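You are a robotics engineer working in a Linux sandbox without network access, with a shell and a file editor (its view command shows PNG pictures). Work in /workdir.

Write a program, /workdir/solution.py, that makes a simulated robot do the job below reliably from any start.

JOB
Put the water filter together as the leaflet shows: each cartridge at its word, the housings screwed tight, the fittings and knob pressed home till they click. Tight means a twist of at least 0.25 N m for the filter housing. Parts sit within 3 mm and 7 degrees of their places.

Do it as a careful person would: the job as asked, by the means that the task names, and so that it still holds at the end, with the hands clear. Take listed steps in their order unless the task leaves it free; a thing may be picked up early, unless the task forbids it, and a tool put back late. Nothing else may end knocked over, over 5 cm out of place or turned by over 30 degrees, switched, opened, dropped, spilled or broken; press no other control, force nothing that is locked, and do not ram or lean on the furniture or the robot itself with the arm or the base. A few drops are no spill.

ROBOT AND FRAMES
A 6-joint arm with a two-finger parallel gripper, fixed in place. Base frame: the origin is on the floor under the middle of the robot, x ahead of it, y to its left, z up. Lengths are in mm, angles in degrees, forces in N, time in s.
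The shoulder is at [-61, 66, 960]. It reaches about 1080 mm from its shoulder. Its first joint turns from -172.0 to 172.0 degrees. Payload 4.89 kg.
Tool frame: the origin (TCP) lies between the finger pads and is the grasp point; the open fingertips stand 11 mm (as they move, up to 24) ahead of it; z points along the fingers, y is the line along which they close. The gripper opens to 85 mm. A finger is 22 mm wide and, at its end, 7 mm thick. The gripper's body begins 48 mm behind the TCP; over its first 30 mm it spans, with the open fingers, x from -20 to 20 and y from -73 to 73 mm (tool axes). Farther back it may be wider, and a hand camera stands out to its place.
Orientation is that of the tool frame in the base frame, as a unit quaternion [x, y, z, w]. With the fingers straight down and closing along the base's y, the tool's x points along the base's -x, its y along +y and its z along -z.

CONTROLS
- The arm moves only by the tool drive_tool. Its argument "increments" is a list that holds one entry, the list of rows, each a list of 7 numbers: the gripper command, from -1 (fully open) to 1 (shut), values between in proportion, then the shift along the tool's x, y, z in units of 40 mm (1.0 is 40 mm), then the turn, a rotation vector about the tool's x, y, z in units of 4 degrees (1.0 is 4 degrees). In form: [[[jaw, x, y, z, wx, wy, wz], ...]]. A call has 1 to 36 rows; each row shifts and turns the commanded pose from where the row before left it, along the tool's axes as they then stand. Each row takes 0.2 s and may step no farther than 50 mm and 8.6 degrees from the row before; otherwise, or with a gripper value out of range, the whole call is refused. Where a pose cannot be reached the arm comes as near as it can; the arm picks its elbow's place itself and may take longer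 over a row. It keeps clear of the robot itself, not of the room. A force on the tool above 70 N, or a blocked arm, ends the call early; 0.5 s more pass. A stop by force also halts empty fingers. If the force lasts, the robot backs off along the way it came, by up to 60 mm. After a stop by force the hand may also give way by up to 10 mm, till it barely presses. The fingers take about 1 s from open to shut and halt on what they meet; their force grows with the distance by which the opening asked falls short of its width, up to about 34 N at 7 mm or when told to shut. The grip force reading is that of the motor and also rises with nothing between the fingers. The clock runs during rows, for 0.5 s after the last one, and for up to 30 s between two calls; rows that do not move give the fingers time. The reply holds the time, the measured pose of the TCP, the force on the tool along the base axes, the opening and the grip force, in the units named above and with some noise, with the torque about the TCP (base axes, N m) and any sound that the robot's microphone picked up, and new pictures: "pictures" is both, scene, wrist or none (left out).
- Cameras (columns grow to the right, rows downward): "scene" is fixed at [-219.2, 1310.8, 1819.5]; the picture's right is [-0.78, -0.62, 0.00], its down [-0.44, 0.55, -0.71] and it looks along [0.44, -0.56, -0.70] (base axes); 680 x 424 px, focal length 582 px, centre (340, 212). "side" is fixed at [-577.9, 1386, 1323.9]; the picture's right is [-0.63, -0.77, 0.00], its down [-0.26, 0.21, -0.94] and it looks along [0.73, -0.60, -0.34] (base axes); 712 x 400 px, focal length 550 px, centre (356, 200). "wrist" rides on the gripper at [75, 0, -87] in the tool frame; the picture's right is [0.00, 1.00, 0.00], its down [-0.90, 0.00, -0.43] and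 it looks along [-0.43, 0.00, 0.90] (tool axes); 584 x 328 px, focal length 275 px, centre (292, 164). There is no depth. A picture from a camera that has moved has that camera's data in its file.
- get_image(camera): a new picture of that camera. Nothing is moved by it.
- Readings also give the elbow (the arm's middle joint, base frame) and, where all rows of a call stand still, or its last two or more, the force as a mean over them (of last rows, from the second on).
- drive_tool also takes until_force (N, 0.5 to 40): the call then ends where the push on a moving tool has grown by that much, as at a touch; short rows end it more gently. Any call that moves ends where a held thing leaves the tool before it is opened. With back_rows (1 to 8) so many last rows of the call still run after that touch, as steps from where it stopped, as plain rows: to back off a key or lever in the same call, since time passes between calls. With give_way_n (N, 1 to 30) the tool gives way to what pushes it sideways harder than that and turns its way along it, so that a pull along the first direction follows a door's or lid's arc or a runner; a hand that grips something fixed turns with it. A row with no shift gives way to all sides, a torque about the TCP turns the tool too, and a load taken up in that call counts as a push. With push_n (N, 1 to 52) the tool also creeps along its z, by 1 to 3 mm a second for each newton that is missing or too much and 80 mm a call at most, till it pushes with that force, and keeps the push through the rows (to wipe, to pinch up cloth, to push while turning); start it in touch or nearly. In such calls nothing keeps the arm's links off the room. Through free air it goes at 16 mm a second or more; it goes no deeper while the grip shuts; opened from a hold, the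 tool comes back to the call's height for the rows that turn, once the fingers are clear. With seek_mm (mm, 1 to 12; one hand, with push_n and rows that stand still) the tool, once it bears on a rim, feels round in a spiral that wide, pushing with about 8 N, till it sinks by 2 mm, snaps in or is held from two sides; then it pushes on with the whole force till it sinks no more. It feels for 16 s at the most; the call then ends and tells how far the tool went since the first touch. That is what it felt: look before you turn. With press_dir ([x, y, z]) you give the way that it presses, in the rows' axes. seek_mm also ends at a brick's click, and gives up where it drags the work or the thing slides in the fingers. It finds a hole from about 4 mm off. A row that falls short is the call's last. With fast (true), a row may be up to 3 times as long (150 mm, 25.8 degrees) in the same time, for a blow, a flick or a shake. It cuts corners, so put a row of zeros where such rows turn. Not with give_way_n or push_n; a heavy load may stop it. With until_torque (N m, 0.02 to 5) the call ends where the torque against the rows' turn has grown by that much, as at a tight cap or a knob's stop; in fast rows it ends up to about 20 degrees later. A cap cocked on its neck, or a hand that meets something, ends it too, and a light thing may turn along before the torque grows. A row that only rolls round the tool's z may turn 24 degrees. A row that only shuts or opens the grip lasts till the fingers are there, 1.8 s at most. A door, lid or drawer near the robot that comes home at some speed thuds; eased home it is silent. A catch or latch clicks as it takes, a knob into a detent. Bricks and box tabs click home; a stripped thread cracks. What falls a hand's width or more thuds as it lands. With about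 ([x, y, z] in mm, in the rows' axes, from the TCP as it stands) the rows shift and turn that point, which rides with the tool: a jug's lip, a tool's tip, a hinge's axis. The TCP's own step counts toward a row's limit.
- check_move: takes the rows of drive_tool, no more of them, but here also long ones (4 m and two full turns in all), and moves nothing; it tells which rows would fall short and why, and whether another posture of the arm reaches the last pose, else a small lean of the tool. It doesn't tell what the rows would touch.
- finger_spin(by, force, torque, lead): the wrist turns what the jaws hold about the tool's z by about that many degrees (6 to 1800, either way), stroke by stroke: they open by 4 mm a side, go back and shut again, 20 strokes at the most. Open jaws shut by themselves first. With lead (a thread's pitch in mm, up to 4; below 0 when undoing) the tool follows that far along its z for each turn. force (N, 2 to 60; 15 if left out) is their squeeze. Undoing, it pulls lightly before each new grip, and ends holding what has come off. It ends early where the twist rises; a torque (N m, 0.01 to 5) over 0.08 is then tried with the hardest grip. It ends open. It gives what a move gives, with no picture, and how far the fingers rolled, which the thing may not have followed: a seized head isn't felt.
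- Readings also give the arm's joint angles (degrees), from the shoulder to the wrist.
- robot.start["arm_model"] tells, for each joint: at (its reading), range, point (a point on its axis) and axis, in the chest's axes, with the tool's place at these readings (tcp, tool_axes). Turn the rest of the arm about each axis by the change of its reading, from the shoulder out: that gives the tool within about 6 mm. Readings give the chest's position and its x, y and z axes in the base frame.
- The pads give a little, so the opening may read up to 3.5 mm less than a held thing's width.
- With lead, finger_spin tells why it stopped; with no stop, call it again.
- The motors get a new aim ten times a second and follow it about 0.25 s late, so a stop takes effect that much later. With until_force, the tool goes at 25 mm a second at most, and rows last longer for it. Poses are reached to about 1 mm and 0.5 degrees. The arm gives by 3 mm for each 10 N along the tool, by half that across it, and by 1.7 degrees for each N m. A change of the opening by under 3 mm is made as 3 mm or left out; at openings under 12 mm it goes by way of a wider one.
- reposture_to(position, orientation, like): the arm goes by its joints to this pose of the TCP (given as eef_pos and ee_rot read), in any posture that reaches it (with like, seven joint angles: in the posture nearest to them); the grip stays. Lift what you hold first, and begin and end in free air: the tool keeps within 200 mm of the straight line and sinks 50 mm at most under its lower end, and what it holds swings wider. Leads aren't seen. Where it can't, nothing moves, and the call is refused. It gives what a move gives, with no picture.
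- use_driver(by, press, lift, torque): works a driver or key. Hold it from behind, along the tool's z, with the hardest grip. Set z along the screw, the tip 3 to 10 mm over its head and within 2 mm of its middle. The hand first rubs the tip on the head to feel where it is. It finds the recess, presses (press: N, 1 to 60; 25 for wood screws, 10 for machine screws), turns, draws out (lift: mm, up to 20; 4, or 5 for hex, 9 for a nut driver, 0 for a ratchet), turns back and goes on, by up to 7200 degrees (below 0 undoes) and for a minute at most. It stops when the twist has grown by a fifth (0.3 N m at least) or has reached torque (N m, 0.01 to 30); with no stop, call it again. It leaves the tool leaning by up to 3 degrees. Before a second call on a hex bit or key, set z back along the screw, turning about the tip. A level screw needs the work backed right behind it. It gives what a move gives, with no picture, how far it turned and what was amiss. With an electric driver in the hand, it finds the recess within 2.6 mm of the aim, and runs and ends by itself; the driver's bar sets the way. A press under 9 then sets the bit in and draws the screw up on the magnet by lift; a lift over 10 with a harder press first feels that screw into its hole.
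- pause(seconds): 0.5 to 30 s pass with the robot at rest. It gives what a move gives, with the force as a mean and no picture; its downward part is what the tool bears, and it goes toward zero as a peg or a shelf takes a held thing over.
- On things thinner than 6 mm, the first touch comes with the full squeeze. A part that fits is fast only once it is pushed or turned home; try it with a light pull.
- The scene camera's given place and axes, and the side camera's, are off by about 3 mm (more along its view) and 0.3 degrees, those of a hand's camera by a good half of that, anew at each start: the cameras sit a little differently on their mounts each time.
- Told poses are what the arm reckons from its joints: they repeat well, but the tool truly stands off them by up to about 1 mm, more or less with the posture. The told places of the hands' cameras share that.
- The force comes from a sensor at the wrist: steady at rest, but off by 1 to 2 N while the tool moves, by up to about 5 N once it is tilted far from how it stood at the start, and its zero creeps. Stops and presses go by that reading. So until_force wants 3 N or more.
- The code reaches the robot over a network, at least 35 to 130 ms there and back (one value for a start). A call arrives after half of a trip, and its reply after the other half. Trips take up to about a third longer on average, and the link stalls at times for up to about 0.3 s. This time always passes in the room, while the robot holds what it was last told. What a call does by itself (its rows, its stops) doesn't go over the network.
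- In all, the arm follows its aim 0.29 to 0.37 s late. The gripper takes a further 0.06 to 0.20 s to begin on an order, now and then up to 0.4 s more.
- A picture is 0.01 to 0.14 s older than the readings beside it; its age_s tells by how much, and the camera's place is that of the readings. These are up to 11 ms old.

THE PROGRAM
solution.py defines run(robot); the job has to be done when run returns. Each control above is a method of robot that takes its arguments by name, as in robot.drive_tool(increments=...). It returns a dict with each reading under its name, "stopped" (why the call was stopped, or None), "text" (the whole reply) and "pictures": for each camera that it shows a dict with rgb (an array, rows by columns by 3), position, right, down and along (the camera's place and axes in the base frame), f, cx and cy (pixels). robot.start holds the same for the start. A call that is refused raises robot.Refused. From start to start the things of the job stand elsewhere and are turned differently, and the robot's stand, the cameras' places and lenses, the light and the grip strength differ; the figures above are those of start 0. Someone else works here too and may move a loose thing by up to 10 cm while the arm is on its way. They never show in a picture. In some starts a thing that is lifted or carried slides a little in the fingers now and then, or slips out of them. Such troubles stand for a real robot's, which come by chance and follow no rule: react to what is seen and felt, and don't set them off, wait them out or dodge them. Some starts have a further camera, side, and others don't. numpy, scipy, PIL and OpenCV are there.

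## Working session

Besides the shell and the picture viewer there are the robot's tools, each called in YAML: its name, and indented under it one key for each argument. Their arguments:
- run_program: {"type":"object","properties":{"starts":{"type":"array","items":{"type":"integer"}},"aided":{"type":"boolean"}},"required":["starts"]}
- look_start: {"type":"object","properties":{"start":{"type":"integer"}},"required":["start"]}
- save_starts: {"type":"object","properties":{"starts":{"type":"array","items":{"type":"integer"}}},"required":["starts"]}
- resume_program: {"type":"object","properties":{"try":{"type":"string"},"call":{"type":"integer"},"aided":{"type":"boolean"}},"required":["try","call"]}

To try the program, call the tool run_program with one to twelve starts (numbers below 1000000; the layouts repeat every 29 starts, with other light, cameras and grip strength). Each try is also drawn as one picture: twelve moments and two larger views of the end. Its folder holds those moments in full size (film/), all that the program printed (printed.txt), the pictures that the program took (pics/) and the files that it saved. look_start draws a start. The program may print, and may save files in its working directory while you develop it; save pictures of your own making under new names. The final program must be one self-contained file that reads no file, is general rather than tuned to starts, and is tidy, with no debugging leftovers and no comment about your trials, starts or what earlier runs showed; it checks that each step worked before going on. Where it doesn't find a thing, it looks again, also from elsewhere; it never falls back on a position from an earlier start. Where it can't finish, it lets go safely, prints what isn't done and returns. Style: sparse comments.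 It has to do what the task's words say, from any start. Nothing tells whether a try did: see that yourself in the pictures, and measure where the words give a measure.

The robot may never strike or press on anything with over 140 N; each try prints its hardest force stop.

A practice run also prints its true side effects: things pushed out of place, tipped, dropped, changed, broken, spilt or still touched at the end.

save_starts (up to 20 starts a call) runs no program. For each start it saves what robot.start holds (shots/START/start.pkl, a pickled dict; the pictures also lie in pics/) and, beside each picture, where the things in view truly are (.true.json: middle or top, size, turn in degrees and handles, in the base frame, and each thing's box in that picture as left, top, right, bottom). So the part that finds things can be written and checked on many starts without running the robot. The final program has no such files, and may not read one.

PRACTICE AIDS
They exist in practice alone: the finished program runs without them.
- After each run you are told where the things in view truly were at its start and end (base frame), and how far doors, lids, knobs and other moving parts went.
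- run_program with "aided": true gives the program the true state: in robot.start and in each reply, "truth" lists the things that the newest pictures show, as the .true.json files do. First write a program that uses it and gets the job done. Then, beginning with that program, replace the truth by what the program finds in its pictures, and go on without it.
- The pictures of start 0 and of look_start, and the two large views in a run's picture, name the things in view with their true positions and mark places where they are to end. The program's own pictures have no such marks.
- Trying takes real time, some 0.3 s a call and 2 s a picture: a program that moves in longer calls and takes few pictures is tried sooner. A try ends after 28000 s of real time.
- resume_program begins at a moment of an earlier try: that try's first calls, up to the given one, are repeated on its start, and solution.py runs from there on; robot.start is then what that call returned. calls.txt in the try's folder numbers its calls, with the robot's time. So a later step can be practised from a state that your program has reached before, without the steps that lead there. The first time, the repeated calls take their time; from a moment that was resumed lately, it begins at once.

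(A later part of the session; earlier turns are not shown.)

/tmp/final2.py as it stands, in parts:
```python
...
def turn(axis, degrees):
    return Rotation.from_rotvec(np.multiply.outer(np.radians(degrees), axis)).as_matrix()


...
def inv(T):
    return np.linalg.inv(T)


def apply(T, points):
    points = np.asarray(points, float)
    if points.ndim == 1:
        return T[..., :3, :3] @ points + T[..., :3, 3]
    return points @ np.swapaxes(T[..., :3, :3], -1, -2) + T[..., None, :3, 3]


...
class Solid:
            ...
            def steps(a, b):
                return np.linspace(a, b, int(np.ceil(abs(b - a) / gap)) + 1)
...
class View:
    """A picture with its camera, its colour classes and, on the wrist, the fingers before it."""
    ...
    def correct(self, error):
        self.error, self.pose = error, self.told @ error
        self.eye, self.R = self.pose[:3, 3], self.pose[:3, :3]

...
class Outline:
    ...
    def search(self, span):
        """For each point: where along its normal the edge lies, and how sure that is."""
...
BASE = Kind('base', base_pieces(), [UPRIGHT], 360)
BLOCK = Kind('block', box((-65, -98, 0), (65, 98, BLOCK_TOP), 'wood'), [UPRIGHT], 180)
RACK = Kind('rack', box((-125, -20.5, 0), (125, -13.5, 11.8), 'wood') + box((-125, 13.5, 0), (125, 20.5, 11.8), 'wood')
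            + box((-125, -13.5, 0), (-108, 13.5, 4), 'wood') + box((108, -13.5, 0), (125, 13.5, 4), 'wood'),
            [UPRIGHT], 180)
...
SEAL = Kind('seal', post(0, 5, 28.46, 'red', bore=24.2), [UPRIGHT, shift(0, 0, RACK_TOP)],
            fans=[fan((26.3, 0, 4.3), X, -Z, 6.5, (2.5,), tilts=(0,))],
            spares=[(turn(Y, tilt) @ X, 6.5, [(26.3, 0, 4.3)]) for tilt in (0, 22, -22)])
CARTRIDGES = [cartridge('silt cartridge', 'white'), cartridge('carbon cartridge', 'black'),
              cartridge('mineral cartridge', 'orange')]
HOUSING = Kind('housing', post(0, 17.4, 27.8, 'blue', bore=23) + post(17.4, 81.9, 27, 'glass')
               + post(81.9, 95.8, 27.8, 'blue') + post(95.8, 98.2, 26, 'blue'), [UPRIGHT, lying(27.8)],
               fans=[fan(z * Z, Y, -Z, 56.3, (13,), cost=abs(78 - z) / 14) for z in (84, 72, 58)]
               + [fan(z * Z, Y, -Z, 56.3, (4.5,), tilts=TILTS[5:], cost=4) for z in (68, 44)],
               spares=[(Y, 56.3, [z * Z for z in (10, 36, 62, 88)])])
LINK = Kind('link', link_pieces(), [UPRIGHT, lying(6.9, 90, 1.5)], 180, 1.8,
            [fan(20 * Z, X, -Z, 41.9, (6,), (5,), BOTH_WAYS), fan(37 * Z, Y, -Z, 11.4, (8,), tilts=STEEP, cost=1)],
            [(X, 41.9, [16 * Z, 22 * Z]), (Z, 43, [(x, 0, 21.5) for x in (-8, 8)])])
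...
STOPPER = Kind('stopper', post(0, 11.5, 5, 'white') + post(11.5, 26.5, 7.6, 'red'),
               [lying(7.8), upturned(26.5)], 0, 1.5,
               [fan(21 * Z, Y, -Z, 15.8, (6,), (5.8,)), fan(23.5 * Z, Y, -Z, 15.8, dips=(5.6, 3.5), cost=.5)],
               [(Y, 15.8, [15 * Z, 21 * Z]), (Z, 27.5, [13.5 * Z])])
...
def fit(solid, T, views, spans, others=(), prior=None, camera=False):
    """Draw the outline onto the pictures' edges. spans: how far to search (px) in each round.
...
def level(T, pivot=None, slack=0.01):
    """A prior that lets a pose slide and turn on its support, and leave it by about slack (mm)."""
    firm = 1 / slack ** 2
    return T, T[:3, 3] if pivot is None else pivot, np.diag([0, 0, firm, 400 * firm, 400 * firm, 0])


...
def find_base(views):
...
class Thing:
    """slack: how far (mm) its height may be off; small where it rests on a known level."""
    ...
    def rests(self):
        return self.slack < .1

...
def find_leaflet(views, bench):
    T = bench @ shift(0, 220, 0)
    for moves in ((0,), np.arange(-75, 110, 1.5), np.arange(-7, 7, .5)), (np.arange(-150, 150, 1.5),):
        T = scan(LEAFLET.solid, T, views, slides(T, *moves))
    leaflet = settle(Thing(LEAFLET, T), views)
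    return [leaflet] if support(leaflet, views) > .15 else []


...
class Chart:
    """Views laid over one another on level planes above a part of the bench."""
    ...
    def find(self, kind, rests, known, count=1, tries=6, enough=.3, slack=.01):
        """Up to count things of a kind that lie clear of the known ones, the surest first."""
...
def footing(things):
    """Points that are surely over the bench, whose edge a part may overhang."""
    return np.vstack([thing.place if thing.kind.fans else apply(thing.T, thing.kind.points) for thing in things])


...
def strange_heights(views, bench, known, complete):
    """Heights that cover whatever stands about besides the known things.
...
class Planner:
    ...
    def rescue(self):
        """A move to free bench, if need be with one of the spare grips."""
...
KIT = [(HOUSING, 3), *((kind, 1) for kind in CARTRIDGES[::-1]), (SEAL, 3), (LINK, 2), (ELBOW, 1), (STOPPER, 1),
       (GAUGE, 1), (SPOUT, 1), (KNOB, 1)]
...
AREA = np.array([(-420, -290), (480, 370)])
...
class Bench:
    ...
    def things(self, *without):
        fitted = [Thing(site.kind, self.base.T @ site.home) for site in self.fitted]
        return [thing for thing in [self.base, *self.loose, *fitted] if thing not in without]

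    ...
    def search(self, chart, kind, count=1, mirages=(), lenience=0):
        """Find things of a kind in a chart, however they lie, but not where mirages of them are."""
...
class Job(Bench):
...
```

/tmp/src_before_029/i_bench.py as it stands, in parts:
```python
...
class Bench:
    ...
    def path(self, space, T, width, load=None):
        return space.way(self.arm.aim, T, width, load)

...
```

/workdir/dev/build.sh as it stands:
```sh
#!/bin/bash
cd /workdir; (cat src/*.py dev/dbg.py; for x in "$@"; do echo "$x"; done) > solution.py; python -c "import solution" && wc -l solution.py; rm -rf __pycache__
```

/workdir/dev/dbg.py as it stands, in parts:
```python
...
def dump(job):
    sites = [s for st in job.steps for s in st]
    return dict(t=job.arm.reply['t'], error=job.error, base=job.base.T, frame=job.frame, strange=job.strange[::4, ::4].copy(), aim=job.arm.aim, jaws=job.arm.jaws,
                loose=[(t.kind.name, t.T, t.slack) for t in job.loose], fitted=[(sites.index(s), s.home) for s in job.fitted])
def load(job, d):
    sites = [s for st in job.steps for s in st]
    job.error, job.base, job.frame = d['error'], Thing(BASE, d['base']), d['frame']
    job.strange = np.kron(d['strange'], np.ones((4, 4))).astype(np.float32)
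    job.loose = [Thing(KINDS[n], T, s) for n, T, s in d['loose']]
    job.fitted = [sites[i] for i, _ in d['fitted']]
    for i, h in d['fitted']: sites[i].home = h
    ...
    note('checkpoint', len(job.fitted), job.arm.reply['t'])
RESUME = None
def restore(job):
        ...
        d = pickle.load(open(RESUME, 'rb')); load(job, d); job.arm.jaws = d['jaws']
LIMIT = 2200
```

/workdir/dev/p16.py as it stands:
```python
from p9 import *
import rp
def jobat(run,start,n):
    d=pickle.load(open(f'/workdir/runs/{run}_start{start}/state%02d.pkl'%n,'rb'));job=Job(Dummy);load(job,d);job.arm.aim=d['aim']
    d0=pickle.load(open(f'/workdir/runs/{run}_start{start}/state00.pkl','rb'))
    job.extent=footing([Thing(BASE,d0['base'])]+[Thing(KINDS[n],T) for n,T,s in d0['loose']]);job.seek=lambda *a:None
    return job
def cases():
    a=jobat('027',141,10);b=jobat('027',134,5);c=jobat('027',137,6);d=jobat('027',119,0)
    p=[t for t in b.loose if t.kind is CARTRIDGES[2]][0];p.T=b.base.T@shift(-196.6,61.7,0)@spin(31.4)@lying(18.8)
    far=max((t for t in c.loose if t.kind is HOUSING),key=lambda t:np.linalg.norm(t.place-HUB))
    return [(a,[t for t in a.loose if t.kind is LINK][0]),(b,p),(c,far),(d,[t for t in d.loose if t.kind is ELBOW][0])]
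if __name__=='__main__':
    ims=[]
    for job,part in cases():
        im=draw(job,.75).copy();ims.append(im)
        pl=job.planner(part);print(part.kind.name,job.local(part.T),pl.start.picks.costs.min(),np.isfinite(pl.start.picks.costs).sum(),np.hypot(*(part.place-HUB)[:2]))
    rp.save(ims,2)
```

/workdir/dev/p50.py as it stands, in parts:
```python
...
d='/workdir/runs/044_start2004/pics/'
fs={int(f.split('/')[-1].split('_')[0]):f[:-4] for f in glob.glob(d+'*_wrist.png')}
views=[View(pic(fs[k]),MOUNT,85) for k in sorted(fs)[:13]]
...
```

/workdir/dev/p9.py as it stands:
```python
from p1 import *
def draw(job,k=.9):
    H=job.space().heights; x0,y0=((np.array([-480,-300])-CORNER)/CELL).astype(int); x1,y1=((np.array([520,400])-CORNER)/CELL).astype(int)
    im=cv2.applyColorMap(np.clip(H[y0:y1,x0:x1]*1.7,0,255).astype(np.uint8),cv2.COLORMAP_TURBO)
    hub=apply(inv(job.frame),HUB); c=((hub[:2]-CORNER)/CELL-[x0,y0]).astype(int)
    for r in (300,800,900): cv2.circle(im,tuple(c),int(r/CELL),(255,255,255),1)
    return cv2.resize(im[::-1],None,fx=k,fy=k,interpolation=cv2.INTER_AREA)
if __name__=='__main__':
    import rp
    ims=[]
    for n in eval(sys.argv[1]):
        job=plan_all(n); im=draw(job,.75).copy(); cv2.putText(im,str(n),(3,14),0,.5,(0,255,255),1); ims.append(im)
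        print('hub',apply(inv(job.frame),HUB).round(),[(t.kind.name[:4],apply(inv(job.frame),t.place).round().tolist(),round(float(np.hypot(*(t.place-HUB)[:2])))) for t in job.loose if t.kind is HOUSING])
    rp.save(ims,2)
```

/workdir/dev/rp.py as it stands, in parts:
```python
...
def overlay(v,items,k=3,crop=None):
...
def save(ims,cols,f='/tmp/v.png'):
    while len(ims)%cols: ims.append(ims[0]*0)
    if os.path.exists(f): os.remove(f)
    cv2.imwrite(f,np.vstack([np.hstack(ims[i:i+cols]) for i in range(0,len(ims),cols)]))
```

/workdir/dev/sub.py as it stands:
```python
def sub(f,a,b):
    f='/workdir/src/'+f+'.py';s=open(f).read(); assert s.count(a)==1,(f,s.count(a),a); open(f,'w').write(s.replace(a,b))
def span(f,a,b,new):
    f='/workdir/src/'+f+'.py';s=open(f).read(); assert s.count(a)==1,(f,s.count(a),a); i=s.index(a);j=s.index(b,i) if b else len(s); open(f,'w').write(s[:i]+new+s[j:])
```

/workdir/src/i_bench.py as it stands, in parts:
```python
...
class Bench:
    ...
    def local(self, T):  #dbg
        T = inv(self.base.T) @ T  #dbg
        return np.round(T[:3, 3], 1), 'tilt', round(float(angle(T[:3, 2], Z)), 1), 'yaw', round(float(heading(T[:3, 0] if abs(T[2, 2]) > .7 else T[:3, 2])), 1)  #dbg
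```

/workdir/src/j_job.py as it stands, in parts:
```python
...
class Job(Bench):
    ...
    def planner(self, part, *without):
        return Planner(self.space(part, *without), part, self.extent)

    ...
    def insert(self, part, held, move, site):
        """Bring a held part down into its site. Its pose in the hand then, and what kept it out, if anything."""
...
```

View /tmp/v3.png

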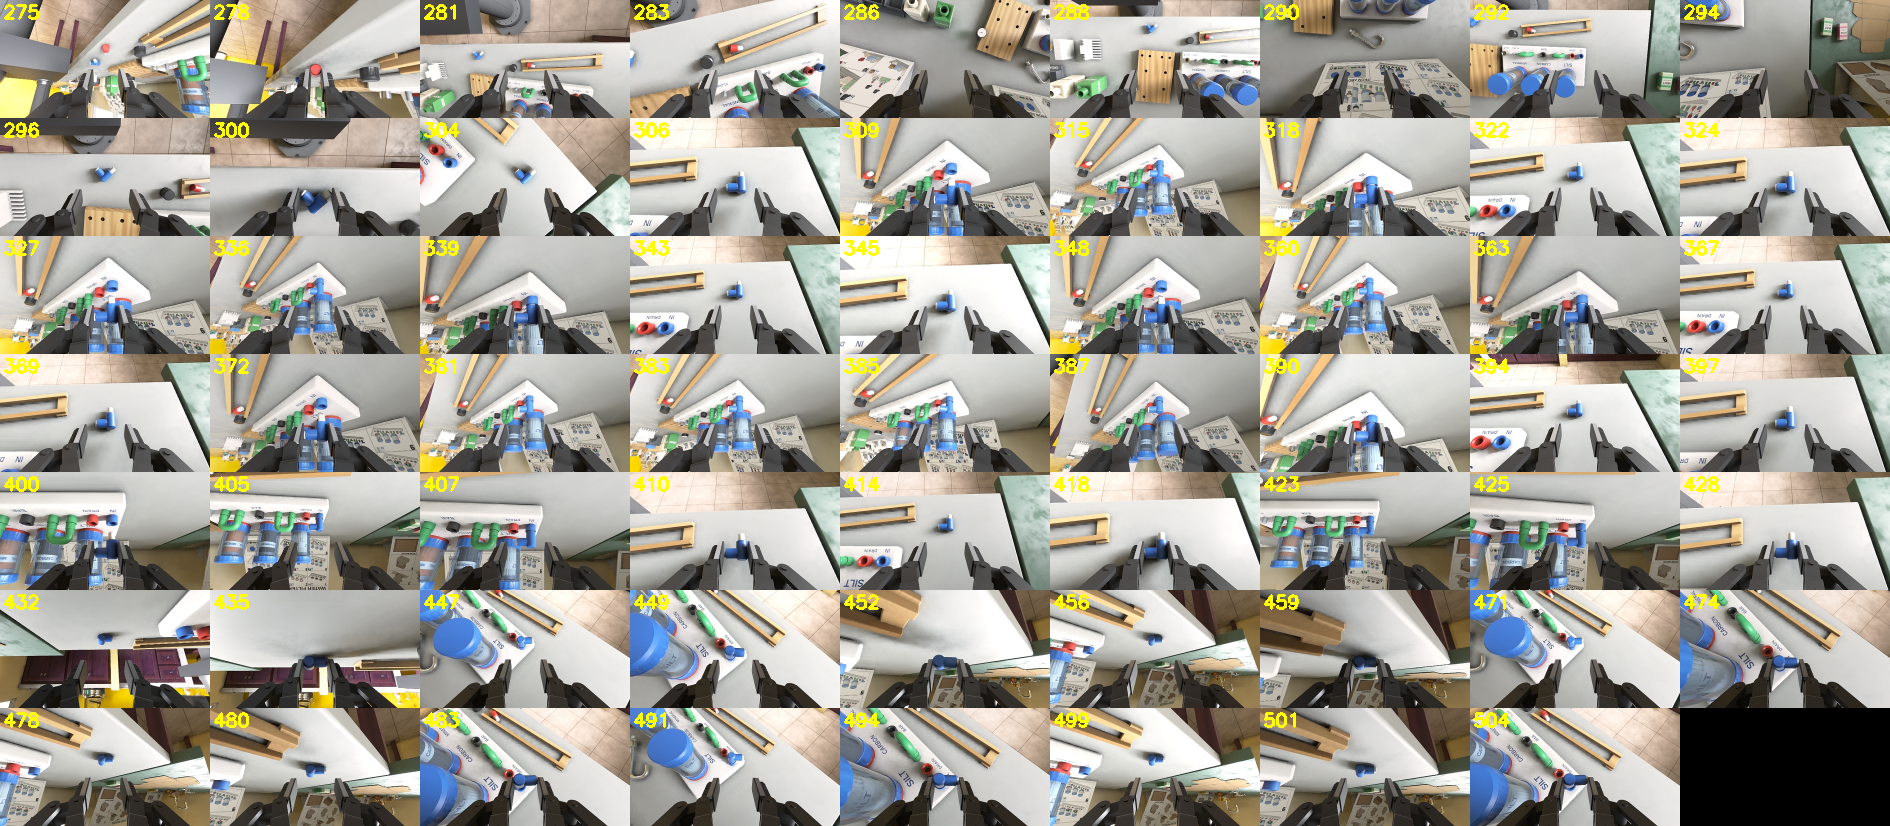

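View /tmp/v2.png

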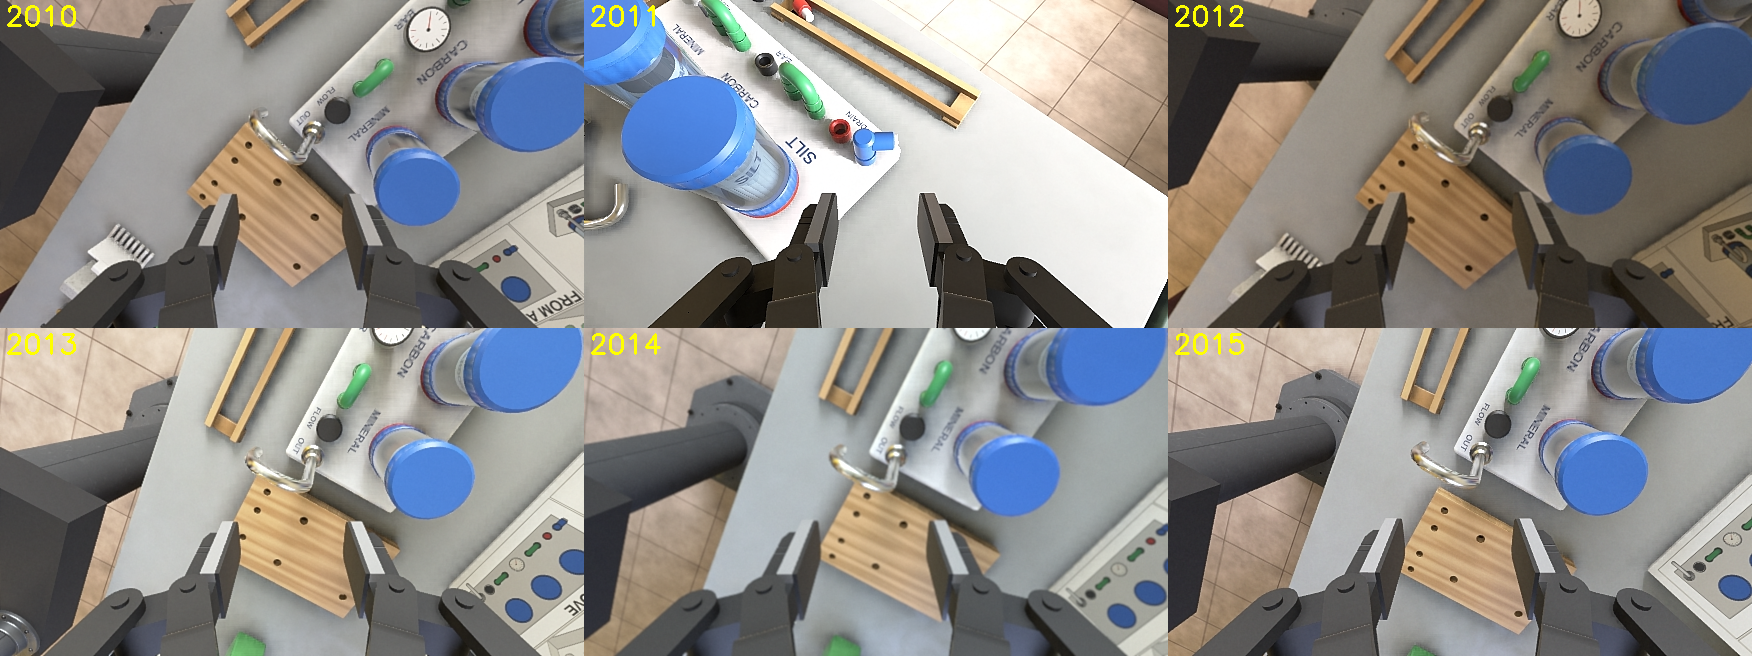

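```bash
cd /workdir/dev; export OMP_NUM_THREADS=1; cat ../src/h_plan.py; sed -n 1,110p ../src/g_space.py; grep -n "def fan" -A14 ../src/e_parts.py; grep -n "class Kind" -A32 ../src/e_parts.py
```

```text
# ---------------------------------------------------------------- planning grips

PICK = ((TIGHT, 7, 9), (SNUG, 12, 3), (ROOMY, 18, 0))
PLACE = ((TIGHT, 6, 6), (SNUG, 6, 2), (ROOMY, 6, 0))
FLOOR, STOPOVER, ROLLS = 1.2, 4, 3


def strain(poses):
    """A cost for tool poses that are tilted or near the end of the arm's range."""
    posture = Posture(poses)
    _, _, yaw, roll = np.abs(posture.angles.T)
    return ((angle(poses[:, :3, 2], -Z) / 45) ** 2 + (roll / 150) ** 4 + (yaw / 55) ** 4
            + np.maximum(posture.span - 765, 0) / 10)


class Holds:
    """For each grip on a thing at pose T: the best tool pose, how far the jaws open there, and the cost.

    tiers: margins, spare opening and the cost of having no more room than that, the tightest first.
    """

    def __init__(self, space, grips, T, tiers):
        poses = T @ grips.turns[:, None] @ grips.poses
        tilt, slope = angle(poses[..., :3, 2], -Z), np.abs(90 - angle(poses[..., :3, 1], Z))
        live = (tilt < 78) & (slope < 39)
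        live[live] = space.headroom(poses[live], BODY.skin(60), 0) > 5
        for back in (0, 66):
            live[live] = space.reaches(backed(poses[live], back))
        retreats = [backed(poses, back) for back in (0, 18, 40)]
        cost, gape = np.full(live.shape, np.inf), np.zeros(live.shape)
        for width in np.unique(grips.widths):
            ok = live & (grips.widths == width)
            for margins, spare, dislike in tiers:
                ok = space.fits(poses, ok, width, margins, FLOOR)
                for retreat in retreats:
                    ok = space.fits(retreat, ok, width + spare, margins, FLOOR)
                cost[ok], gape[ok] = dislike, width + spare
        ok = np.isfinite(cost)
        cost[ok] += strain(poses[ok]) + slope[ok] / 6 + space.disfavour(poses[ok])
        best = cost.argmin(0), np.arange(cost.shape[1])
        self.poses, self.gapes, self.costs = poses[best], gape[best], cost[best]


class Stop:
    """A pose at which a part can be put down or taken up; with a site, in that site."""

    def __init__(self, planner, T, site=None):
        self.space, self.kind, self.grips = planner.space, planner.kind, planner.grips
        self.T, self.seated = T, site is not None
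        self.drop, self.hover = (site.drop, site.mouth + 14) if site else (planner.drop, 15 + planner.drop)

    def picks(self):
        return Holds(self.space, self.grips, self.T, PICK)

    def places(self):
        return Holds(self.space, self.grips, moved(self.T, self.drop * Z), PLACE)


class Move:
    """Taking a part at one stop, with the tool at hold in the part's frame, and bringing it to target."""

    def __init__(self, start, end, index):
        pick, place = start.picks.poses[index], moved(end.places.poses[index], -end.drop * Z)
        self.hold, self.gape, self.width = inv(start.T) @ pick, start.picks.gapes[index], start.grips.widths[index]
        self.target, self.seated = place @ inv(self.hold), end.seated
        self.firm = start.grips.costs[index] < 9
        load = apply(inv(self.hold), start.kind.solid.skin(7))
        self.passable = start.space.way(pick, moved(place, end.hover * Z), self.width, load) is not None


def standoff(kind, hold, width):
    """How far back from a grip the fingertips are clear of the thing."""
    return np.clip(tip_reach(width) - apply(inv(hold), kind.points)[:, 2].min() + 12, 30, 65)


class Planner:
    """Finds moves for a part in a space that doesn't hold that part.

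    extent: points that mark out the bench. drop: from how high over the bench the part may be let go.
    """

    def __init__(self, space, part, extent, grips=None, drop=0):
        self.space, self.part, self.extent, self.kind, self.drop = space, part, extent, part.kind, drop
        self.grips = grips or part.kind.grips
        self.start = Stop(self, part.T)

    def grippable(self):
        return np.isfinite(self.start.picks.costs).any()

    def cheapest(self, goal, stops=()):
        """The cost and the first move of the cheapest chain of moves to the goal, by way of any of the stops."""
        starts, ends = [self.start, *stops], [goal, *stops]
        for _ in range(8):
            legs = (np.array([stop.picks.costs for stop in starts])[:, None] + self.grips.costs
                    + np.array([stop.places.costs for stop in ends]))
            costs, onward = legs.min(-1), np.r_[0, np.full(len(stops), np.inf)]
            for _ in range(2):
                onward[1:] = (costs[1:] + onward).min(1) + STOPOVER
            here, chain = 0, []
            while np.isfinite((costs[0] + onward).min()) and all(move.passable for move in chain):
                there = (costs[here] + onward).argmin()
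                index = legs[here, there].argmin()
                chain.append(Move(starts[here], ends[there], index))
                if not chain[-1].passable:
                    ends[there].places.costs[index] = np.inf
                elif there == 0:
                    chain[0].cost, chain[0].legs = (costs[0] + onward).min(), len(chain)  #dbg
                    return (costs[0] + onward).min(), chain[0]
                here = there
            if not chain:
                break
        return np.inf, None

    def bench_stops(self):
        """For one free spot after another, the poses in which the part could be laid down there."""
        kind, lays = self.kind, []
        for rest in kind.rests[:3]:
            if rest[2, 2] > -.9 and abs(apply(rest, kind.points)[:, 2].min()) < 2:
                turns = spin(np.arange(0, 360 if abs(rest[2, 2]) < .9 or kind.repeat else 1, 45))
                lays += [*(turns @ moved(rest, -apply(rest, kind.middle) * [1, 1, 0]))]
        for x, y in free_spots(self.space, kind, self.extent):
            poses = self.space.bench @ shift(x, y, 0) @ np.array(lays)
            stops = [Stop(self, T) for T in poses if self.space.headroom(T, kind.points, 12) > -2]
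            yield [stop for stop in stops if np.isfinite(stop.places.costs).any()]

    def aside(self):
        """A move to free bench."""
        for stops in self.bench_stops() if self.grippable() else ():
            stops.sort(key=lambda stop: (self.start.picks.costs + self.grips.costs + stop.places.costs).min())
            for stop in stops[:2]:
                if move := self.cheapest(stop)[1]:
                    return move
        return None

    def home(self, site, base):
        """The first move on the part's way to a site. A keyed part may stop in the site turned another way."""
        if not self.grippable():
            return None
        goal = Stop(self, base @ site.home, site)
        head = self.kind.points[self.kind.points[:, 2] > 17]

        def turned(degrees):
            return [Stop(self, T, site) for T in goal.T @ spin(degrees)
                    if self.kind.repeat == 360 and self.space.headroom(T, head, 4) > 2]

        coarse, fine = turned(np.r_[45:360:45]), turned(np.r_[5:360:45, 20:360:45, 35:360:45])
        stops, move, enough = [], None, 12 + self.start.picks.costs.min()
        for more in itertools.chain([[], coarse], self.bench_stops(), [fine]):
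            stops += more
            cost, move = self.cheapest(goal, stops)
            if cost < enough:
                break
            enough += 4
        return move

    def rescue(self):
        """A move to free bench, if need be with one of the spare grips."""
        if move := self.aside():
            return move
        kind, options = self.kind, []
        turns = spin(np.arange(0, 360, kind.repeat or (5 if kind.radius > 40 else 15)))
        for close, width, centres in kind.spares:
            for centre in centres:
                grips = nips(np.array(centre), close, width)
                costs = Holds(self.space, Grips(grips, turns), self.part.T, PICK).costs
                options += [(cost + grip[2], grip) for cost, grip in zip(costs, grips) if np.isfinite(cost)]
        options.sort(key=lambda option: option[0])
        options = options[:30] + options[30::len(options) // 120 + 1]
        grips = [grip for _, grip in options if takes(kind.solid, *grip[:2])]
        for drop in (0, 7) if grips else ():
            if move := Planner(self.space, self.part, self.extent, Grips(grips, turns), drop).aside():
                return move
        return None

    def roll(self):
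        """For a round part on its side: a pose of the shut fingertips on it, and how far one stroke rolls it."""
        T, kind = self.part.T, self.kind
        if kind.repeat or abs(T[2, 2]) > .3:
            return None
        radius = kind.points[:, 0].max()
        places = apply(T, np.outer((1, .6, 1.4, .25, 1.75), kind.middle)) + .93 * radius * Z
        tips = [G for tilt in (0, 20, 35, 40, 45, 50, 60) for G in spin(np.arange(0, 360, 15)) @ fingertip(tilt)]
        options = []
        for way in np.outer((.4, -.4), radius * unit(np.cross(T[:3, 2], Z))):
            poses = np.array([moved(G, place - way) for place in places for G in tips])
            costs = strain(poses) + self.space.disfavour(poses) + np.repeat((0, 1, 1, 3, 3), len(tips))
            for step in range(ROLLS + 2):
                costs[~self.space.free(moved(poses, step * way), 0, SNUG, FLOOR)] = np.inf
            costs[~self.space.reaches(backed(poses, 60))] = np.inf
            end = moved(T, ROLLS * way)
            if np.isfinite(costs.min()) and self.space.headroom(moved(T, 1.5 * way), kind.points, 0) > -2:
                later = min(Holds(self.space, kind.grips, end, PICK).costs.min(), 40)
                later += np.linalg.norm(end[:3, 3] - HUB) / 20
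                options.append((costs.min() + later, poses[costs.argmin()], way))
        return min(options, key=lambda option: option[0])[1:] if options else None


def fingertip(tilt):
    """The tool pose that sets the shut fingertips on the origin; tilted, with their lower edge."""
    return frame(turn(Y, tilt) @ DOWN) @ shift(11 * np.sign(tilt), 0, -tip_reach(0))


def free_spots(space, kind, extent):
    """Places within the extent with room for a kind, those that the arm reaches best first."""
    x, y = cell_places(8)
    room = ndimage.distance_transform_edt(space.heights[4::8, 4::8] < 1) * 8 * CELL
    places = apply(space.bench, np.stack([x, y, 0 * x], -1))
    score = np.minimum(room, kind.radius + 50) - np.abs(np.linalg.norm((places - HUB)[..., :2], axis=-1) - 600) / 8
    score[(within(extent, space.bench, x, y) < kind.radius * .6) | (room < kind.radius * .5 + 14)] = -np.inf
    for _ in range(7):
        best = np.unravel_index(score.argmax(), score.shape)
        if np.isfinite(score[best]):
            yield x[best], y[best]
            score[np.hypot(x - x[best], y - y[best]) < 60] = -np.inf


# ---------------------------------------------------------------- free space

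CELL, CORNER, CELLS = 1.25, np.array([-660., -460]), (880, 1280)


def cell_places(coarse=1):
    rows, columns = np.mgrid[:CELLS[0]:coarse, :CELLS[1]:coarse] + (coarse - 1) / 2
    return CORNER[0] + CELL * columns, CORNER[1] + CELL * rows


@functools.lru_cache(100)
def relief(solid, pose):
    T = np.reshape(pose, (4, 4))
    corners = (apply(T, solid.skin(40))[:, :2] - CORNER) / CELL
    (x0, y0), (x1, y1) = np.clip([corners.min(0) - 8, corners.max(0) + 9], 0, CELLS[::-1]).astype(int)
    rows, columns = np.mgrid[y0:y1, x0:x1].reshape(2, -1)
    eye = T[:3, 3] + 1e5 * Z
    rays = unit(np.column_stack([CORNER[0] + CELL * columns, CORNER[1] + CELL * rows, 0 * rows]) - eye)
    return rows, columns, eye[2] + solid.cast(apply(inv(T), eye), rays @ T[:3, :3])[0] * rays[:, 2]


def stamped(heights, bench, things):
    """A map of heights over the bench, raised by some things."""
    heights = heights.copy()
    for thing in things:
        rows, columns, tops = relief(thing.kind.solid, tuple((inv(bench) @ thing.T).flat))
        heights[rows, columns] = np.maximum(heights[rows, columns], tops)
    return heights


class Space:
    """What stands on the bench, as a map of heights, and which poses and paths keep clear of it."""

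    def __init__(self, bench, heights, failures=()):
        self.bench, self.to_bench, self.heights, self.failures = bench, inv(bench), heights, failures
        self.grown = {}
        coarse = cv2.dilate(heights, np.ones((9, 9), np.uint8))[4::8, 4::8]
        reach = np.hypot(*np.mgrid[-8:9, -8:9]) * 8 * CELL
        self.for_links = ndimage.grey_dilation(coarse, footprint=reach < LINK_GIRTH,
                                               structure=np.sqrt(np.maximum(LINK_GIRTH ** 2 - reach ** 2, 0)))

    def headroom(self, T, points, margin):
        """How high the lowest of the points, carried to poses T, is over what lies within margin of it."""
        if margin not in self.grown:
            self.grown[margin] = cv2.dilate(self.heights, disc(margin / CELL))
        return self.over(self.grown[margin], CELL, apply(self.to_bench @ T, points))

    @staticmethod
    def over(heights, cell, points):
        column = np.clip((points[..., 0] - CORNER[0]) / cell + .5, 0, heights.shape[1] - 1).astype(int)
        row = np.clip((points[..., 1] - CORNER[1]) / cell + .5, 0, heights.shape[0] - 1).astype(int)
        return (points[..., 2] - heights[row, column]).min(-1)

    def reaches(self, T):
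        """Which tool poses the arm can take with its links clear of everything."""
        posture = Posture(T.reshape(-1, 4, 4))
        return posture.possible() & (self.over(self.for_links, 8 * CELL, apply(self.to_bench, posture.links)) > 0)

    def fits(self, T, ok, width, margins, floor=None, load=None):
        """Which of the tool poses marked ok keep pads, knuckles and body that far from everything.

        floor: how near the pads may come to what is under them. load: points of a held thing.
        """
        tests = list(zip(hand_points(round(width)), margins, (margins[0] if floor is None else floor, *margins[1:])))
        if load is not None:
            tests.append((load, margins[0], margins[0]))
        ok = ok.copy()
        for points, margin, height in tests:
            if ok.any():
                ok[ok] = self.headroom(T[ok], points, margin) > height
        return ok

    def free(self, T, width, margins, floor=None, load=None):
        return self.fits(T.reshape(-1, 4, 4), self.reaches(T), width, margins, floor, load)

    def disfavour(self, poses):
        """A cost for tool poses like those that have not worked before."""
        return sum(8 * (np.linalg.norm(poses[:, :3, 3] - T[:3, 3], axis=1) < 25) * (apart(poses, T) < 20)
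                   for T in self.failures)

    def raised(self, T, width, load=None):
        """The pose T, lifted till hand and load are clear."""
        poses = moved(T, np.outer(np.arange(0, 260, 5), Z))
        return poses[self.free(poses, width, SNUG, load=load).argmax()]

    def route(self, start, end, width, load=None):
        """Poses that lead from start to end, or None. A load is carried no higher than it has to be."""
        A, B = self.raised(start, width, load), self.raised(end, width, load)

        def passable(P, Q, back=0):
            poses = between(P, Q, 14, 4, back)
            far = np.minimum(*(np.linalg.norm(poses[:, :3, 3] - E[:3, 3], axis=1) + 3 * apart(poses, E)
                               for E in (A, B))) > 50
            return (self.free(poses[far], width, WIDE, load=load).all()
                    and self.free(poses[~far], width, TIGHT, load=load).all())

        def inward(T):
            return unit(unit((HUB - T[:3, 3]) * [1, 1, 0]) - self.bench[:3, 1])

        def leg(P, Q, step):
            return [] if np.allclose(P, Q) else [*between(P, Q, step)]

        def under(T, floor):
            return moved(T, np.outer(np.arange(floor[2, 3] - T[2, 3] + 20, -10, 25), Z))

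        low = min(A[2, 3], B[2, 3])
        for height, pull in sorted(itertools.product((0, 20, 45, 75, 110, 150, 200, 260), (0, 50, 130)),
                                   key=lambda option: option[0] + 1.5 * option[1]):
14:class Kind:
15-    """A sort of thing.
16-
17-    rests: how it stands or lies, the likeliest first. repeat: the turn about z after which its shape
18-    is the same (0: any). marked: its face tells how it is turned all the same. fans: its usual grips.
19-    spares: further closing axes, each with its width and the points on which it may close.
20-    """
21-
22-    def __init__(self, name, pieces, rests, repeat=0, pitch=2.5, fans=(), spares=(), marked=False):
23-        self.name, self.solid, self.rests, self.repeat = name, Solid(pieces, pitch), rests, repeat
24-        self.fans, self.spares, self.marked = fans, spares, marked
25-        self.points = self.solid.skin(4 if fans else 20)
26-        self.middle = (self.points.min(0) + self.points.max(0)) / 2
27-        self.radius = np.linalg.norm(self.points - self.middle, axis=1).max()
28-        self.turns = spin(np.arange(0, 360, 360 if marked else repeat or 15))
29-        self.end_for_end = upturned(2 * self.middle[2])
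30-
31-    @functools.cached_property
32-    def grips(self):
33-        grips = [grip for fan in self.fans for grip in fan if takes(self.solid, *grip[:2])]
34-        rounds = spin(np.arange(0, 360, 15 if self.marked else 360))
35-        return Grips([(S @ G, *rest) for S in rounds for G, *rest in grips], self.turns)
36-
37-
38-def lying(height, roll=0, pitch=0):
39-    return shift(0, 0, height) @ frame(turn(Y, 90 + pitch) @ turn(Z, roll))
40-
41-
42-def upturned(height):
43-    return frame(turn(Y, 180), (0, 0, height))
44-
45-
46-def base_pieces():
```

```bash
cd /workdir/dev; export OMP_NUM_THREADS=1; ./build.sh >/dev/null; cat > p51.py <<'E'
from p16 import *
import glob
d='/workdir/runs/047_start2011/pics/'
fs={int(f.split('/')[-1].split('_')[0]):f[:-4] for f in glob.glob(d+'*_wrist.png')}
views=[View(pic(fs[k]),MOUNT,85) for k in sorted(fs)[:13]]
T=find_base(views); views=views[1:]; T=fit(BASE.solid,T,views,(10,10,8,6,4),prior=level(T))
T=fit(BASE.solid,T,views,(8,8,6,6,5,4,4,3,3,2,2,1.5,1.5),prior=level(T),camera=True); err=views[1].error
job=Job(Dummy); job.frame=T; job.base=Thing(BASE,T); job.error=err
job.loose=find_leaflet(views,T); chart=Chart(views[:],T,*AREA)
for kind,count in [(BLOCK,1),(RACK,1),*KIT]: job.loose+=chart.find(kind,kind.rests[:2],job.things(),count)
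job.strange=strange_heights(views,T,job.things(),True)
job.loose=[t for t in job.loose if t.kind not in (SEAL,HOUSING,LINK,STOPPER,*CARTRIDGES)]
job.fitted=[s for st in job.steps[:4] for s in st]; job.arm.jaws=50
print([k for k in sorted(fs) if 276<k<298])
def V(k):
    v=View(pic(fs[k]),MOUNT,50); v.correct(err); return v
near=[V(k) for k in sorted(fs) if 280<k<286]
job.look_round=lambda *a: near[-2:]
c=apply(inv(T),(347,-330,748))[:2]
s=job.search(Chart(near[:2],T,c-190,c+190),STOPPER)[0]
rack=[t for t in job.loose if t.kind is RACK][0]
print(job.local(s.T),s.rests,np.round(inv(rack.T)@s.T,2))
pickle.dump(dump(job),open('/workdir/dev/trap.pkl','wb'))
rp.save([rp.overlay(v,[(STOPPER.solid,s.T,(0,255,255))],4,(600,500)) for v in near[-2:]],2)
E
python p51.py; cp /tmp/final2.py ../solution.py
```

```text
[278, 279, 281, 282, 283, 285, 286, 287, 288, 289, 290, 291, 292, 293, 294, 295, 296]
(array([  39.4, -123.2,    7.8]), 'tilt', 90.0, 'yaw', -10.9) True [[-0.    0.32  0.95 80.07]
 [ 0.    0.95 -0.32  5.05]
 [-1.    0.   -0.    7.79]
 [ 0.    0.    0.    1.  ]]
```

View /tmp/v.png

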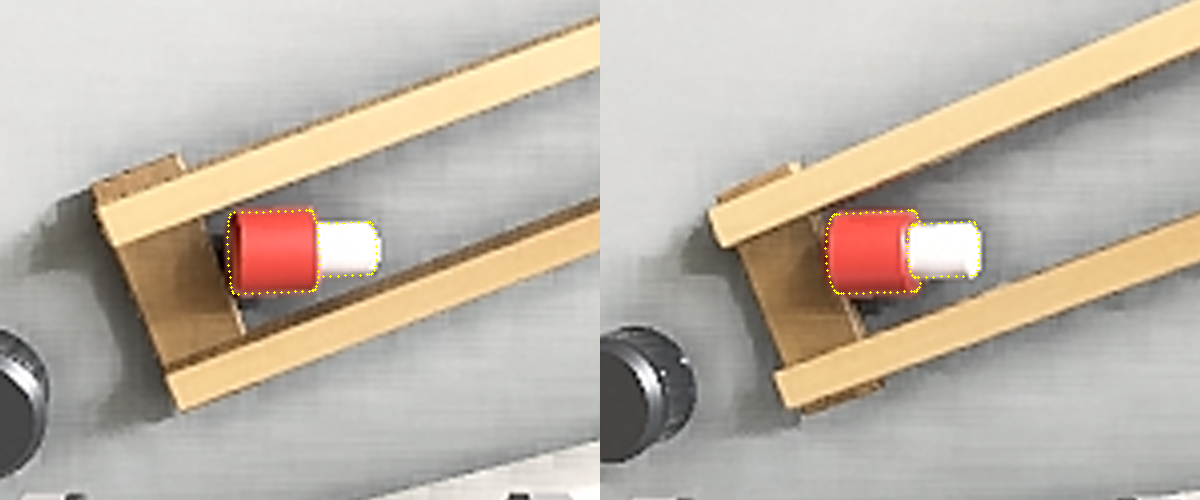

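```bash
cd /workdir; cmp solution.py /tmp/final2.py && echo "solution.py is the final build"; grep -n "^TIGHT\|TIGHT, SNUG\|def nips" -A1 src/*.py | head; sed -n '/^def nips/,/^def takes/p' src/*.py; sed -n '/^def takes/,/^$/p' src/*.py; sed -n '/^def hand_points/,/^$/p' src/*.py
```

```text
solution.py is the final build
src/b_hand.py:75:def nips(centre, close, width):
src/b_hand.py-76-    """Grips from all round that take a point with the very end or a corner of the pads."""
--
src/g_space.py:152:TIGHT, SNUG, ROOMY, WIDE = (1, 2.5, 5), (2.5, 5, 10), (5, 9, 15), (15, 15, 15)
src/g_space.py-153-
--
src/j_job.py:7:TIGHT_TWIST = .3
src/j_job.py-8-
def nips(centre, close, width):
    """Grips from all round that take a point with the very end or a corner of the pads."""
    grips = []
    for tilt, y in itertools.product(range(0, 360, 15), (close, -close)):
        z = turn(close, tilt) @ across(close)[0]
        R = np.column_stack([np.cross(y, z), y, z])
        grips += [(frame(R, centre - R @ (x, 0, tip_reach(width) - depth)), width, 24 / depth + abs(x) / 4)
                  for x in (-8, 0, 8) for depth in (2.5, 4, 6)]
    return grips


def takes(solid, G, width):
def takes(solid, G, width):
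    """Whether the open hand can come to grip G on a solid, and close, without meeting other parts of it."""
    low, high = solid.skin(4).min(0) - 4, solid.skin(4).max(0) + 4
    for opening, backs, margin in ((width + 4, [0], 0), (width + 18, [0, 12, 28, 50], .8)):
        for points, least in zip(hand_points(round(opening)), (margin, 2, 4)):
            points = apply(G @ frame(pos=-np.outer(backs, Z)), points).reshape(-1, 3)
            points = points[np.all((points > low) & (points < high), 1)]
            if len(points) and solid.distance(points).min() < least:
                return False
    return True

def hand_points(width):
    """Points on the pads, on the knuckles and on the body."""
    pieces = finger_pieces(width)
    return (Solid(pieces[:2] + pieces[6:8], 50).skin(5.5), Solid(pieces[2:6] + pieces[8:], 50).skin(14),
            BODY.skin(19))
```

```bash
cd /workdir/dev; export OMP_NUM_THREADS=1; rm -rf /tmp/src_v2; cp -r ../src /tmp/src_v2; cat > /tmp/e.py <<'E'
import sys; sys.path.insert(0,'/workdir/dev')
from sub import sub
sub('e_parts','''[(Y, 15.8, [15 * Z, 21 * Z]), (Z, 27.5, [13.5 * Z])])''','''[(Y, 15.8, [15 * Z, 21 * Z]), (Z, 27.5, [13.5 * Z]),
                *((turn(X, skew) @ Z, 28.8, [(0, y, 13.5) for y in (-2, 0, 2)]) for skew in (10, 19))])''')
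sub('j_job','''        if part.kind is site.kind:
            return leans and not part.site
''','''        if part.kind is site.kind or part.site:
            return leans and not part.site
''')
E
python /tmp/e.py; ./build.sh; cat > p52.py <<'E'
from p16 import *
import time
d=pickle.load(open('/workdir/dev/trap.pkl','rb')); job=Job(Dummy); load(job,d); job.arm.aim=d['aim']
job.extent=footing(job.things())
s=[t for t in job.loose if t.kind is STOPPER][0]; rack=[t for t in job.loose if t.kind is RACK][0]
t=time.time(); m=job.planner(s).rescue(); print(m,time.time()-t)
if m: print(m.firm,m.width,m.gape,np.round(inv(rack.T)@s.T@m.hold,2),job.local(m.target))
E
timeout 100 python p52.py; grep -n "site = \|site, self.dist\|\.site = " ../src/*.py; sed -n 248,262p ../runs/047_start2011/calls.txt
```

```text
2682 solution.py
<lib.Move object at 0x7f73afd8dfd0> 2.950923204421997
False 28.8 40.8 [[ 0.06 -1.    0.06 91.7 ]
 [-0.72  0.    0.7  -6.55]
 [-0.7  -0.08 -0.71 29.08]
 [ 0.    0.    0.    1.  ]] (array([245. , 203.7,   7.8]), 'tilt', 90.0, 'yaw', -45.0)
../src/f_find.py:104:        self.share, self.site = 1, None
../src/j_job.py:227:        view, held, part.site = self.view(), inv(arm.pose) @ part.T, None
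../src/j_job.py:391:        part.T, part.slack, part.site = self.base.T @ inv(base) @ T, 1, site
../src/j_job.py:400:            part.site, self.disturbed = site, True
248 703.8 s drive_tool
249 706.0 s drive_tool
250 707.7 s drive_tool
251 710.5 s drive_tool
252 712.2 s drive_tool
253 715.0 s drive_tool
254 728.6 s drive_tool
255 730.2 s drive_tool
256 732.3 s drive_tool
257 734.5 s drive_tool
258 738.9 s drive_tool
259 741.7 s drive_tool
260 743.4 s drive_tool
261 745.8 s drive_tool
262 750.4 s drive_tool
```

```bash
cd /workdir; sed -i "s#^RESUME = None#RESUME = '/workdir/dev/trap.pkl'#; s#^LIMIT = 2200#LIMIT = 860#" solution.py; tail -6 solution.py
```

```text
    note('checkpoint', len(job.fitted), job.arm.reply['t'])
RESUME = '/workdir/dev/trap.pkl'
def restore(job):
    if RESUME and job.arm.reply['t'] > 1:
        d = pickle.load(open(RESUME, 'rb')); load(job, d); job.arm.jaws = d['jaws']
LIMIT = 860
```

resume_program:
  try: "047_start2011"
  call: 255

```text
start 2011: the program ran to its end; ended at 882 s after 48 calls; force stops 0; side effects: none; picture: runs/048_start2011/film.png
truly, at the start (base frame, mm): filter base middle [394.0, -457.0, 767.0], turned 178.0 degrees; housing seal middle [526.0, -311.0, 755.0], turned -174.0 degrees; silt cartridge middle [627.0, -593.0, 783.0], turned -150.0 degrees; housing seal middle [438.0, -320.0, 755.0], turned -174.0 degrees; carbon cartridge middle [603.0, -425.0, 783.0], turned -78.0 degrees; housing seal middle [351.0, -329.0, 755.0], turned -174.0 degrees; mineral cartridge middle [545.0, -578.0, 783.0], turned 180.0 degrees; link tube middle [44.0, -382.0, 763.0], turned -86.0 degrees; link tube middle [184.0, -629.0, 763.0], turned -128.0 degrees; filter housing middle [684.0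, -345.0, 768.0], turned 7.0 degrees; filter housing middle [732.0, -466.0, 768.0], turned 152.0 degrees; filter housing middle [713.0, -610.0, 768.0], turned -90.0 degrees; inlet elbow middle [140.0, -292.0, 748.0], turned -47.0 degrees; drain stopper middle [242.0, -276.0, 748.0], turned -150.0 degrees; pressure gauge middle [74.0, -514.0, 758.0], turned -42.0 degrees; filter spout middle [337.0, -586.0, 749.0], turned -56.0 degrees
truly, at the end (base frame, mm): filter base middle [393.0, -457.0, 767.0], turned 178.0 degrees; housing seal middle [306.0, -486.0, 771.0], turned 171.0 degrees; silt cartridge middle [478.0, -492.0, 811.0], turned -137.0 degrees; housing seal middle [478.0, -493.0, 771.0], turned -179.0 degrees; carbon cartridge middle [392.0, -489.0, 811.0], turned -78.0 degrees; housing seal middle [392.0, -489.0, 771.0], turned -174.0 degrees; mineral cartridge middle [306.0, -486.0, 811.0], turned -180.0 degrees; link tube middle [341.0, -413.0, 791.0], turned -2.0 degrees; link tube middle [448.0, -417.0, 791.0], turned 178.0 degrees; filter housing middle [392.0, -489.0, 823.0], turned -38.0 degrees; filter housing middle [478.0, -492.0, 823.0], turned 94.0 degrees; filter housing middle [306.0, -486.0, 823.0], turned -132.0 degrees; inlet elbow middle [132.0, -643.0, 748.0], turned -91.0 degrees; drain stopper middle [352.0, -331.0, 748.0], turned 60.0 degrees; pressure gauge middle [74.0, -514.0, 758.0], turned -42.0 degrees; filter spout middle [337.0, -586.0, 749.0], turned -56.0 degrees
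Stopped: time
Not done: stopper, elbow, gauge, knob, spout
```

```bash
cd /workdir; cp /tmp/final2.py solution.py; grep -v "^view\|^base" runs/048_start2011/log.txt | head -40 | cut -c1-190
```

```text
checkpoint 11 730.2
CARRY stopper (array([  39.4, -123.2,    7.8]), 'tilt', 90.0, 'yaw', -10.9) to (array([245. , 203.7,   7.8]), 'tilt', 90.0, 'yaw', -45.0) aside cost 16.9 gape 40.8 tilts [44. 30.]
confirm stopper 0.72 [-0.3  1.5  0. ] 0.0
pick stopper short 0.8 None opening 20.8 28.8 F [-2.61  1.86 -0.93]
seek stopper [ 346.28 -327.87  748.26]
admit stopper 0.72 True (array([  37. , -116. ,    7.8]), 'tilt', 90.0, 'yaw', -28.5)
confirm stopper 0.68 [-0.1 -0.1  0. ] 0.7
roll stopper [ 1.54  2.62 -0.  ] [ 0.1 -0.3 -0. ] stopped in row 7: the force on the tool changed by as much as was asked; the commanded pose now lies on the row's line, as far along as the 
roll stopper [ 1.54  2.62 -0.  ] [ 0.7  0.4 -0.1] stopped in row 7: the force on the tool changed by as much as was asked; the commanded pose now lies on the row's line, as far along as the 
roll stopper [ 1.54  2.62 -0.  ] [-0.4 -0.7 -0.2] stopped in row 7: the force on the tool changed by as much as was asked; the commanded pose now lies on the row's line, as far along as the 
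seek stopper [ 354.63 -325.06  748.24]
admit stopper 0.76 True (array([  37.2, -116.1,    7.8]), 'tilt', 90.0, 'yaw', -28.0)
confirm stopper 0.68 [-0.2  0.3  0. ] 0.4
roll stopper [ 1.52  2.63 -0.  ] [ 0.  -0.1 -0.2] stopped in row 7: the force on the tool changed by as much as was asked; the commanded pose now lies on the row's line, as far along as the 
roll stopper [ 1.52  2.63 -0.  ] [-0.4 -0.  -0.3] stopped in row 7: the force on the tool changed by as much as was asked; the commanded pose now lies on the row's line, as far along as the 
roll stopper [ 1.52  2.63 -0.  ] [-0.   0.5  0.2] stopped in row 7: the force on the tool changed by as much as was asked; the commanded pose now lies on the row's line, as far along as the 
seek stopper [ 354.38 -324.59  748.25]
admit stopper 0.76 True (array([  35.9, -118.5,    7.8]), 'tilt', 90.0, 'yaw', -27.7)
CARRY elbow (array([ 240.7, -162.7,    8. ]), 'tilt', 90.0, 'yaw', 44.4) to (array([236.3, 202.9,   8. ]), 'tilt', 90.0, 'yaw', -0.0) aside cost 6.3 gape 63.0 tilts [15. 15.]
confirm elbow 0.76 [-0.3  0.3  0. ] 0.2
confirm elbow 0.74 [-0.1  0.1 -0. ] 0.0
pick elbow short 0.3 None opening 44.3 45.0 F [ 0.2  -0.01  1.09]
held 0.54 [ 0.4 -0.3  0.1][-0.1  0.   0.1]
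bring True 15 None 44.3
load elbow 0.8 [-0.1 -0.1 -0.1][-0.1 -0.   0.1] slid 0.8 [-0.1 -0.1 -0.1][-0.2 -0.   0.1] 
confirm elbow 0.78 [-0.  -0.2 -0. ] 0.4
```

```bash
cd /workdir; cp /tmp/src_v2/*.py src/; dev/final.sh; cmp solution.py runs/047_start2010/solution.py && echo "identical to the file of the last six tries"
```

```text
unused def __len__
undefined set()
2606 solution.py
identical to the file of the last six tries
```

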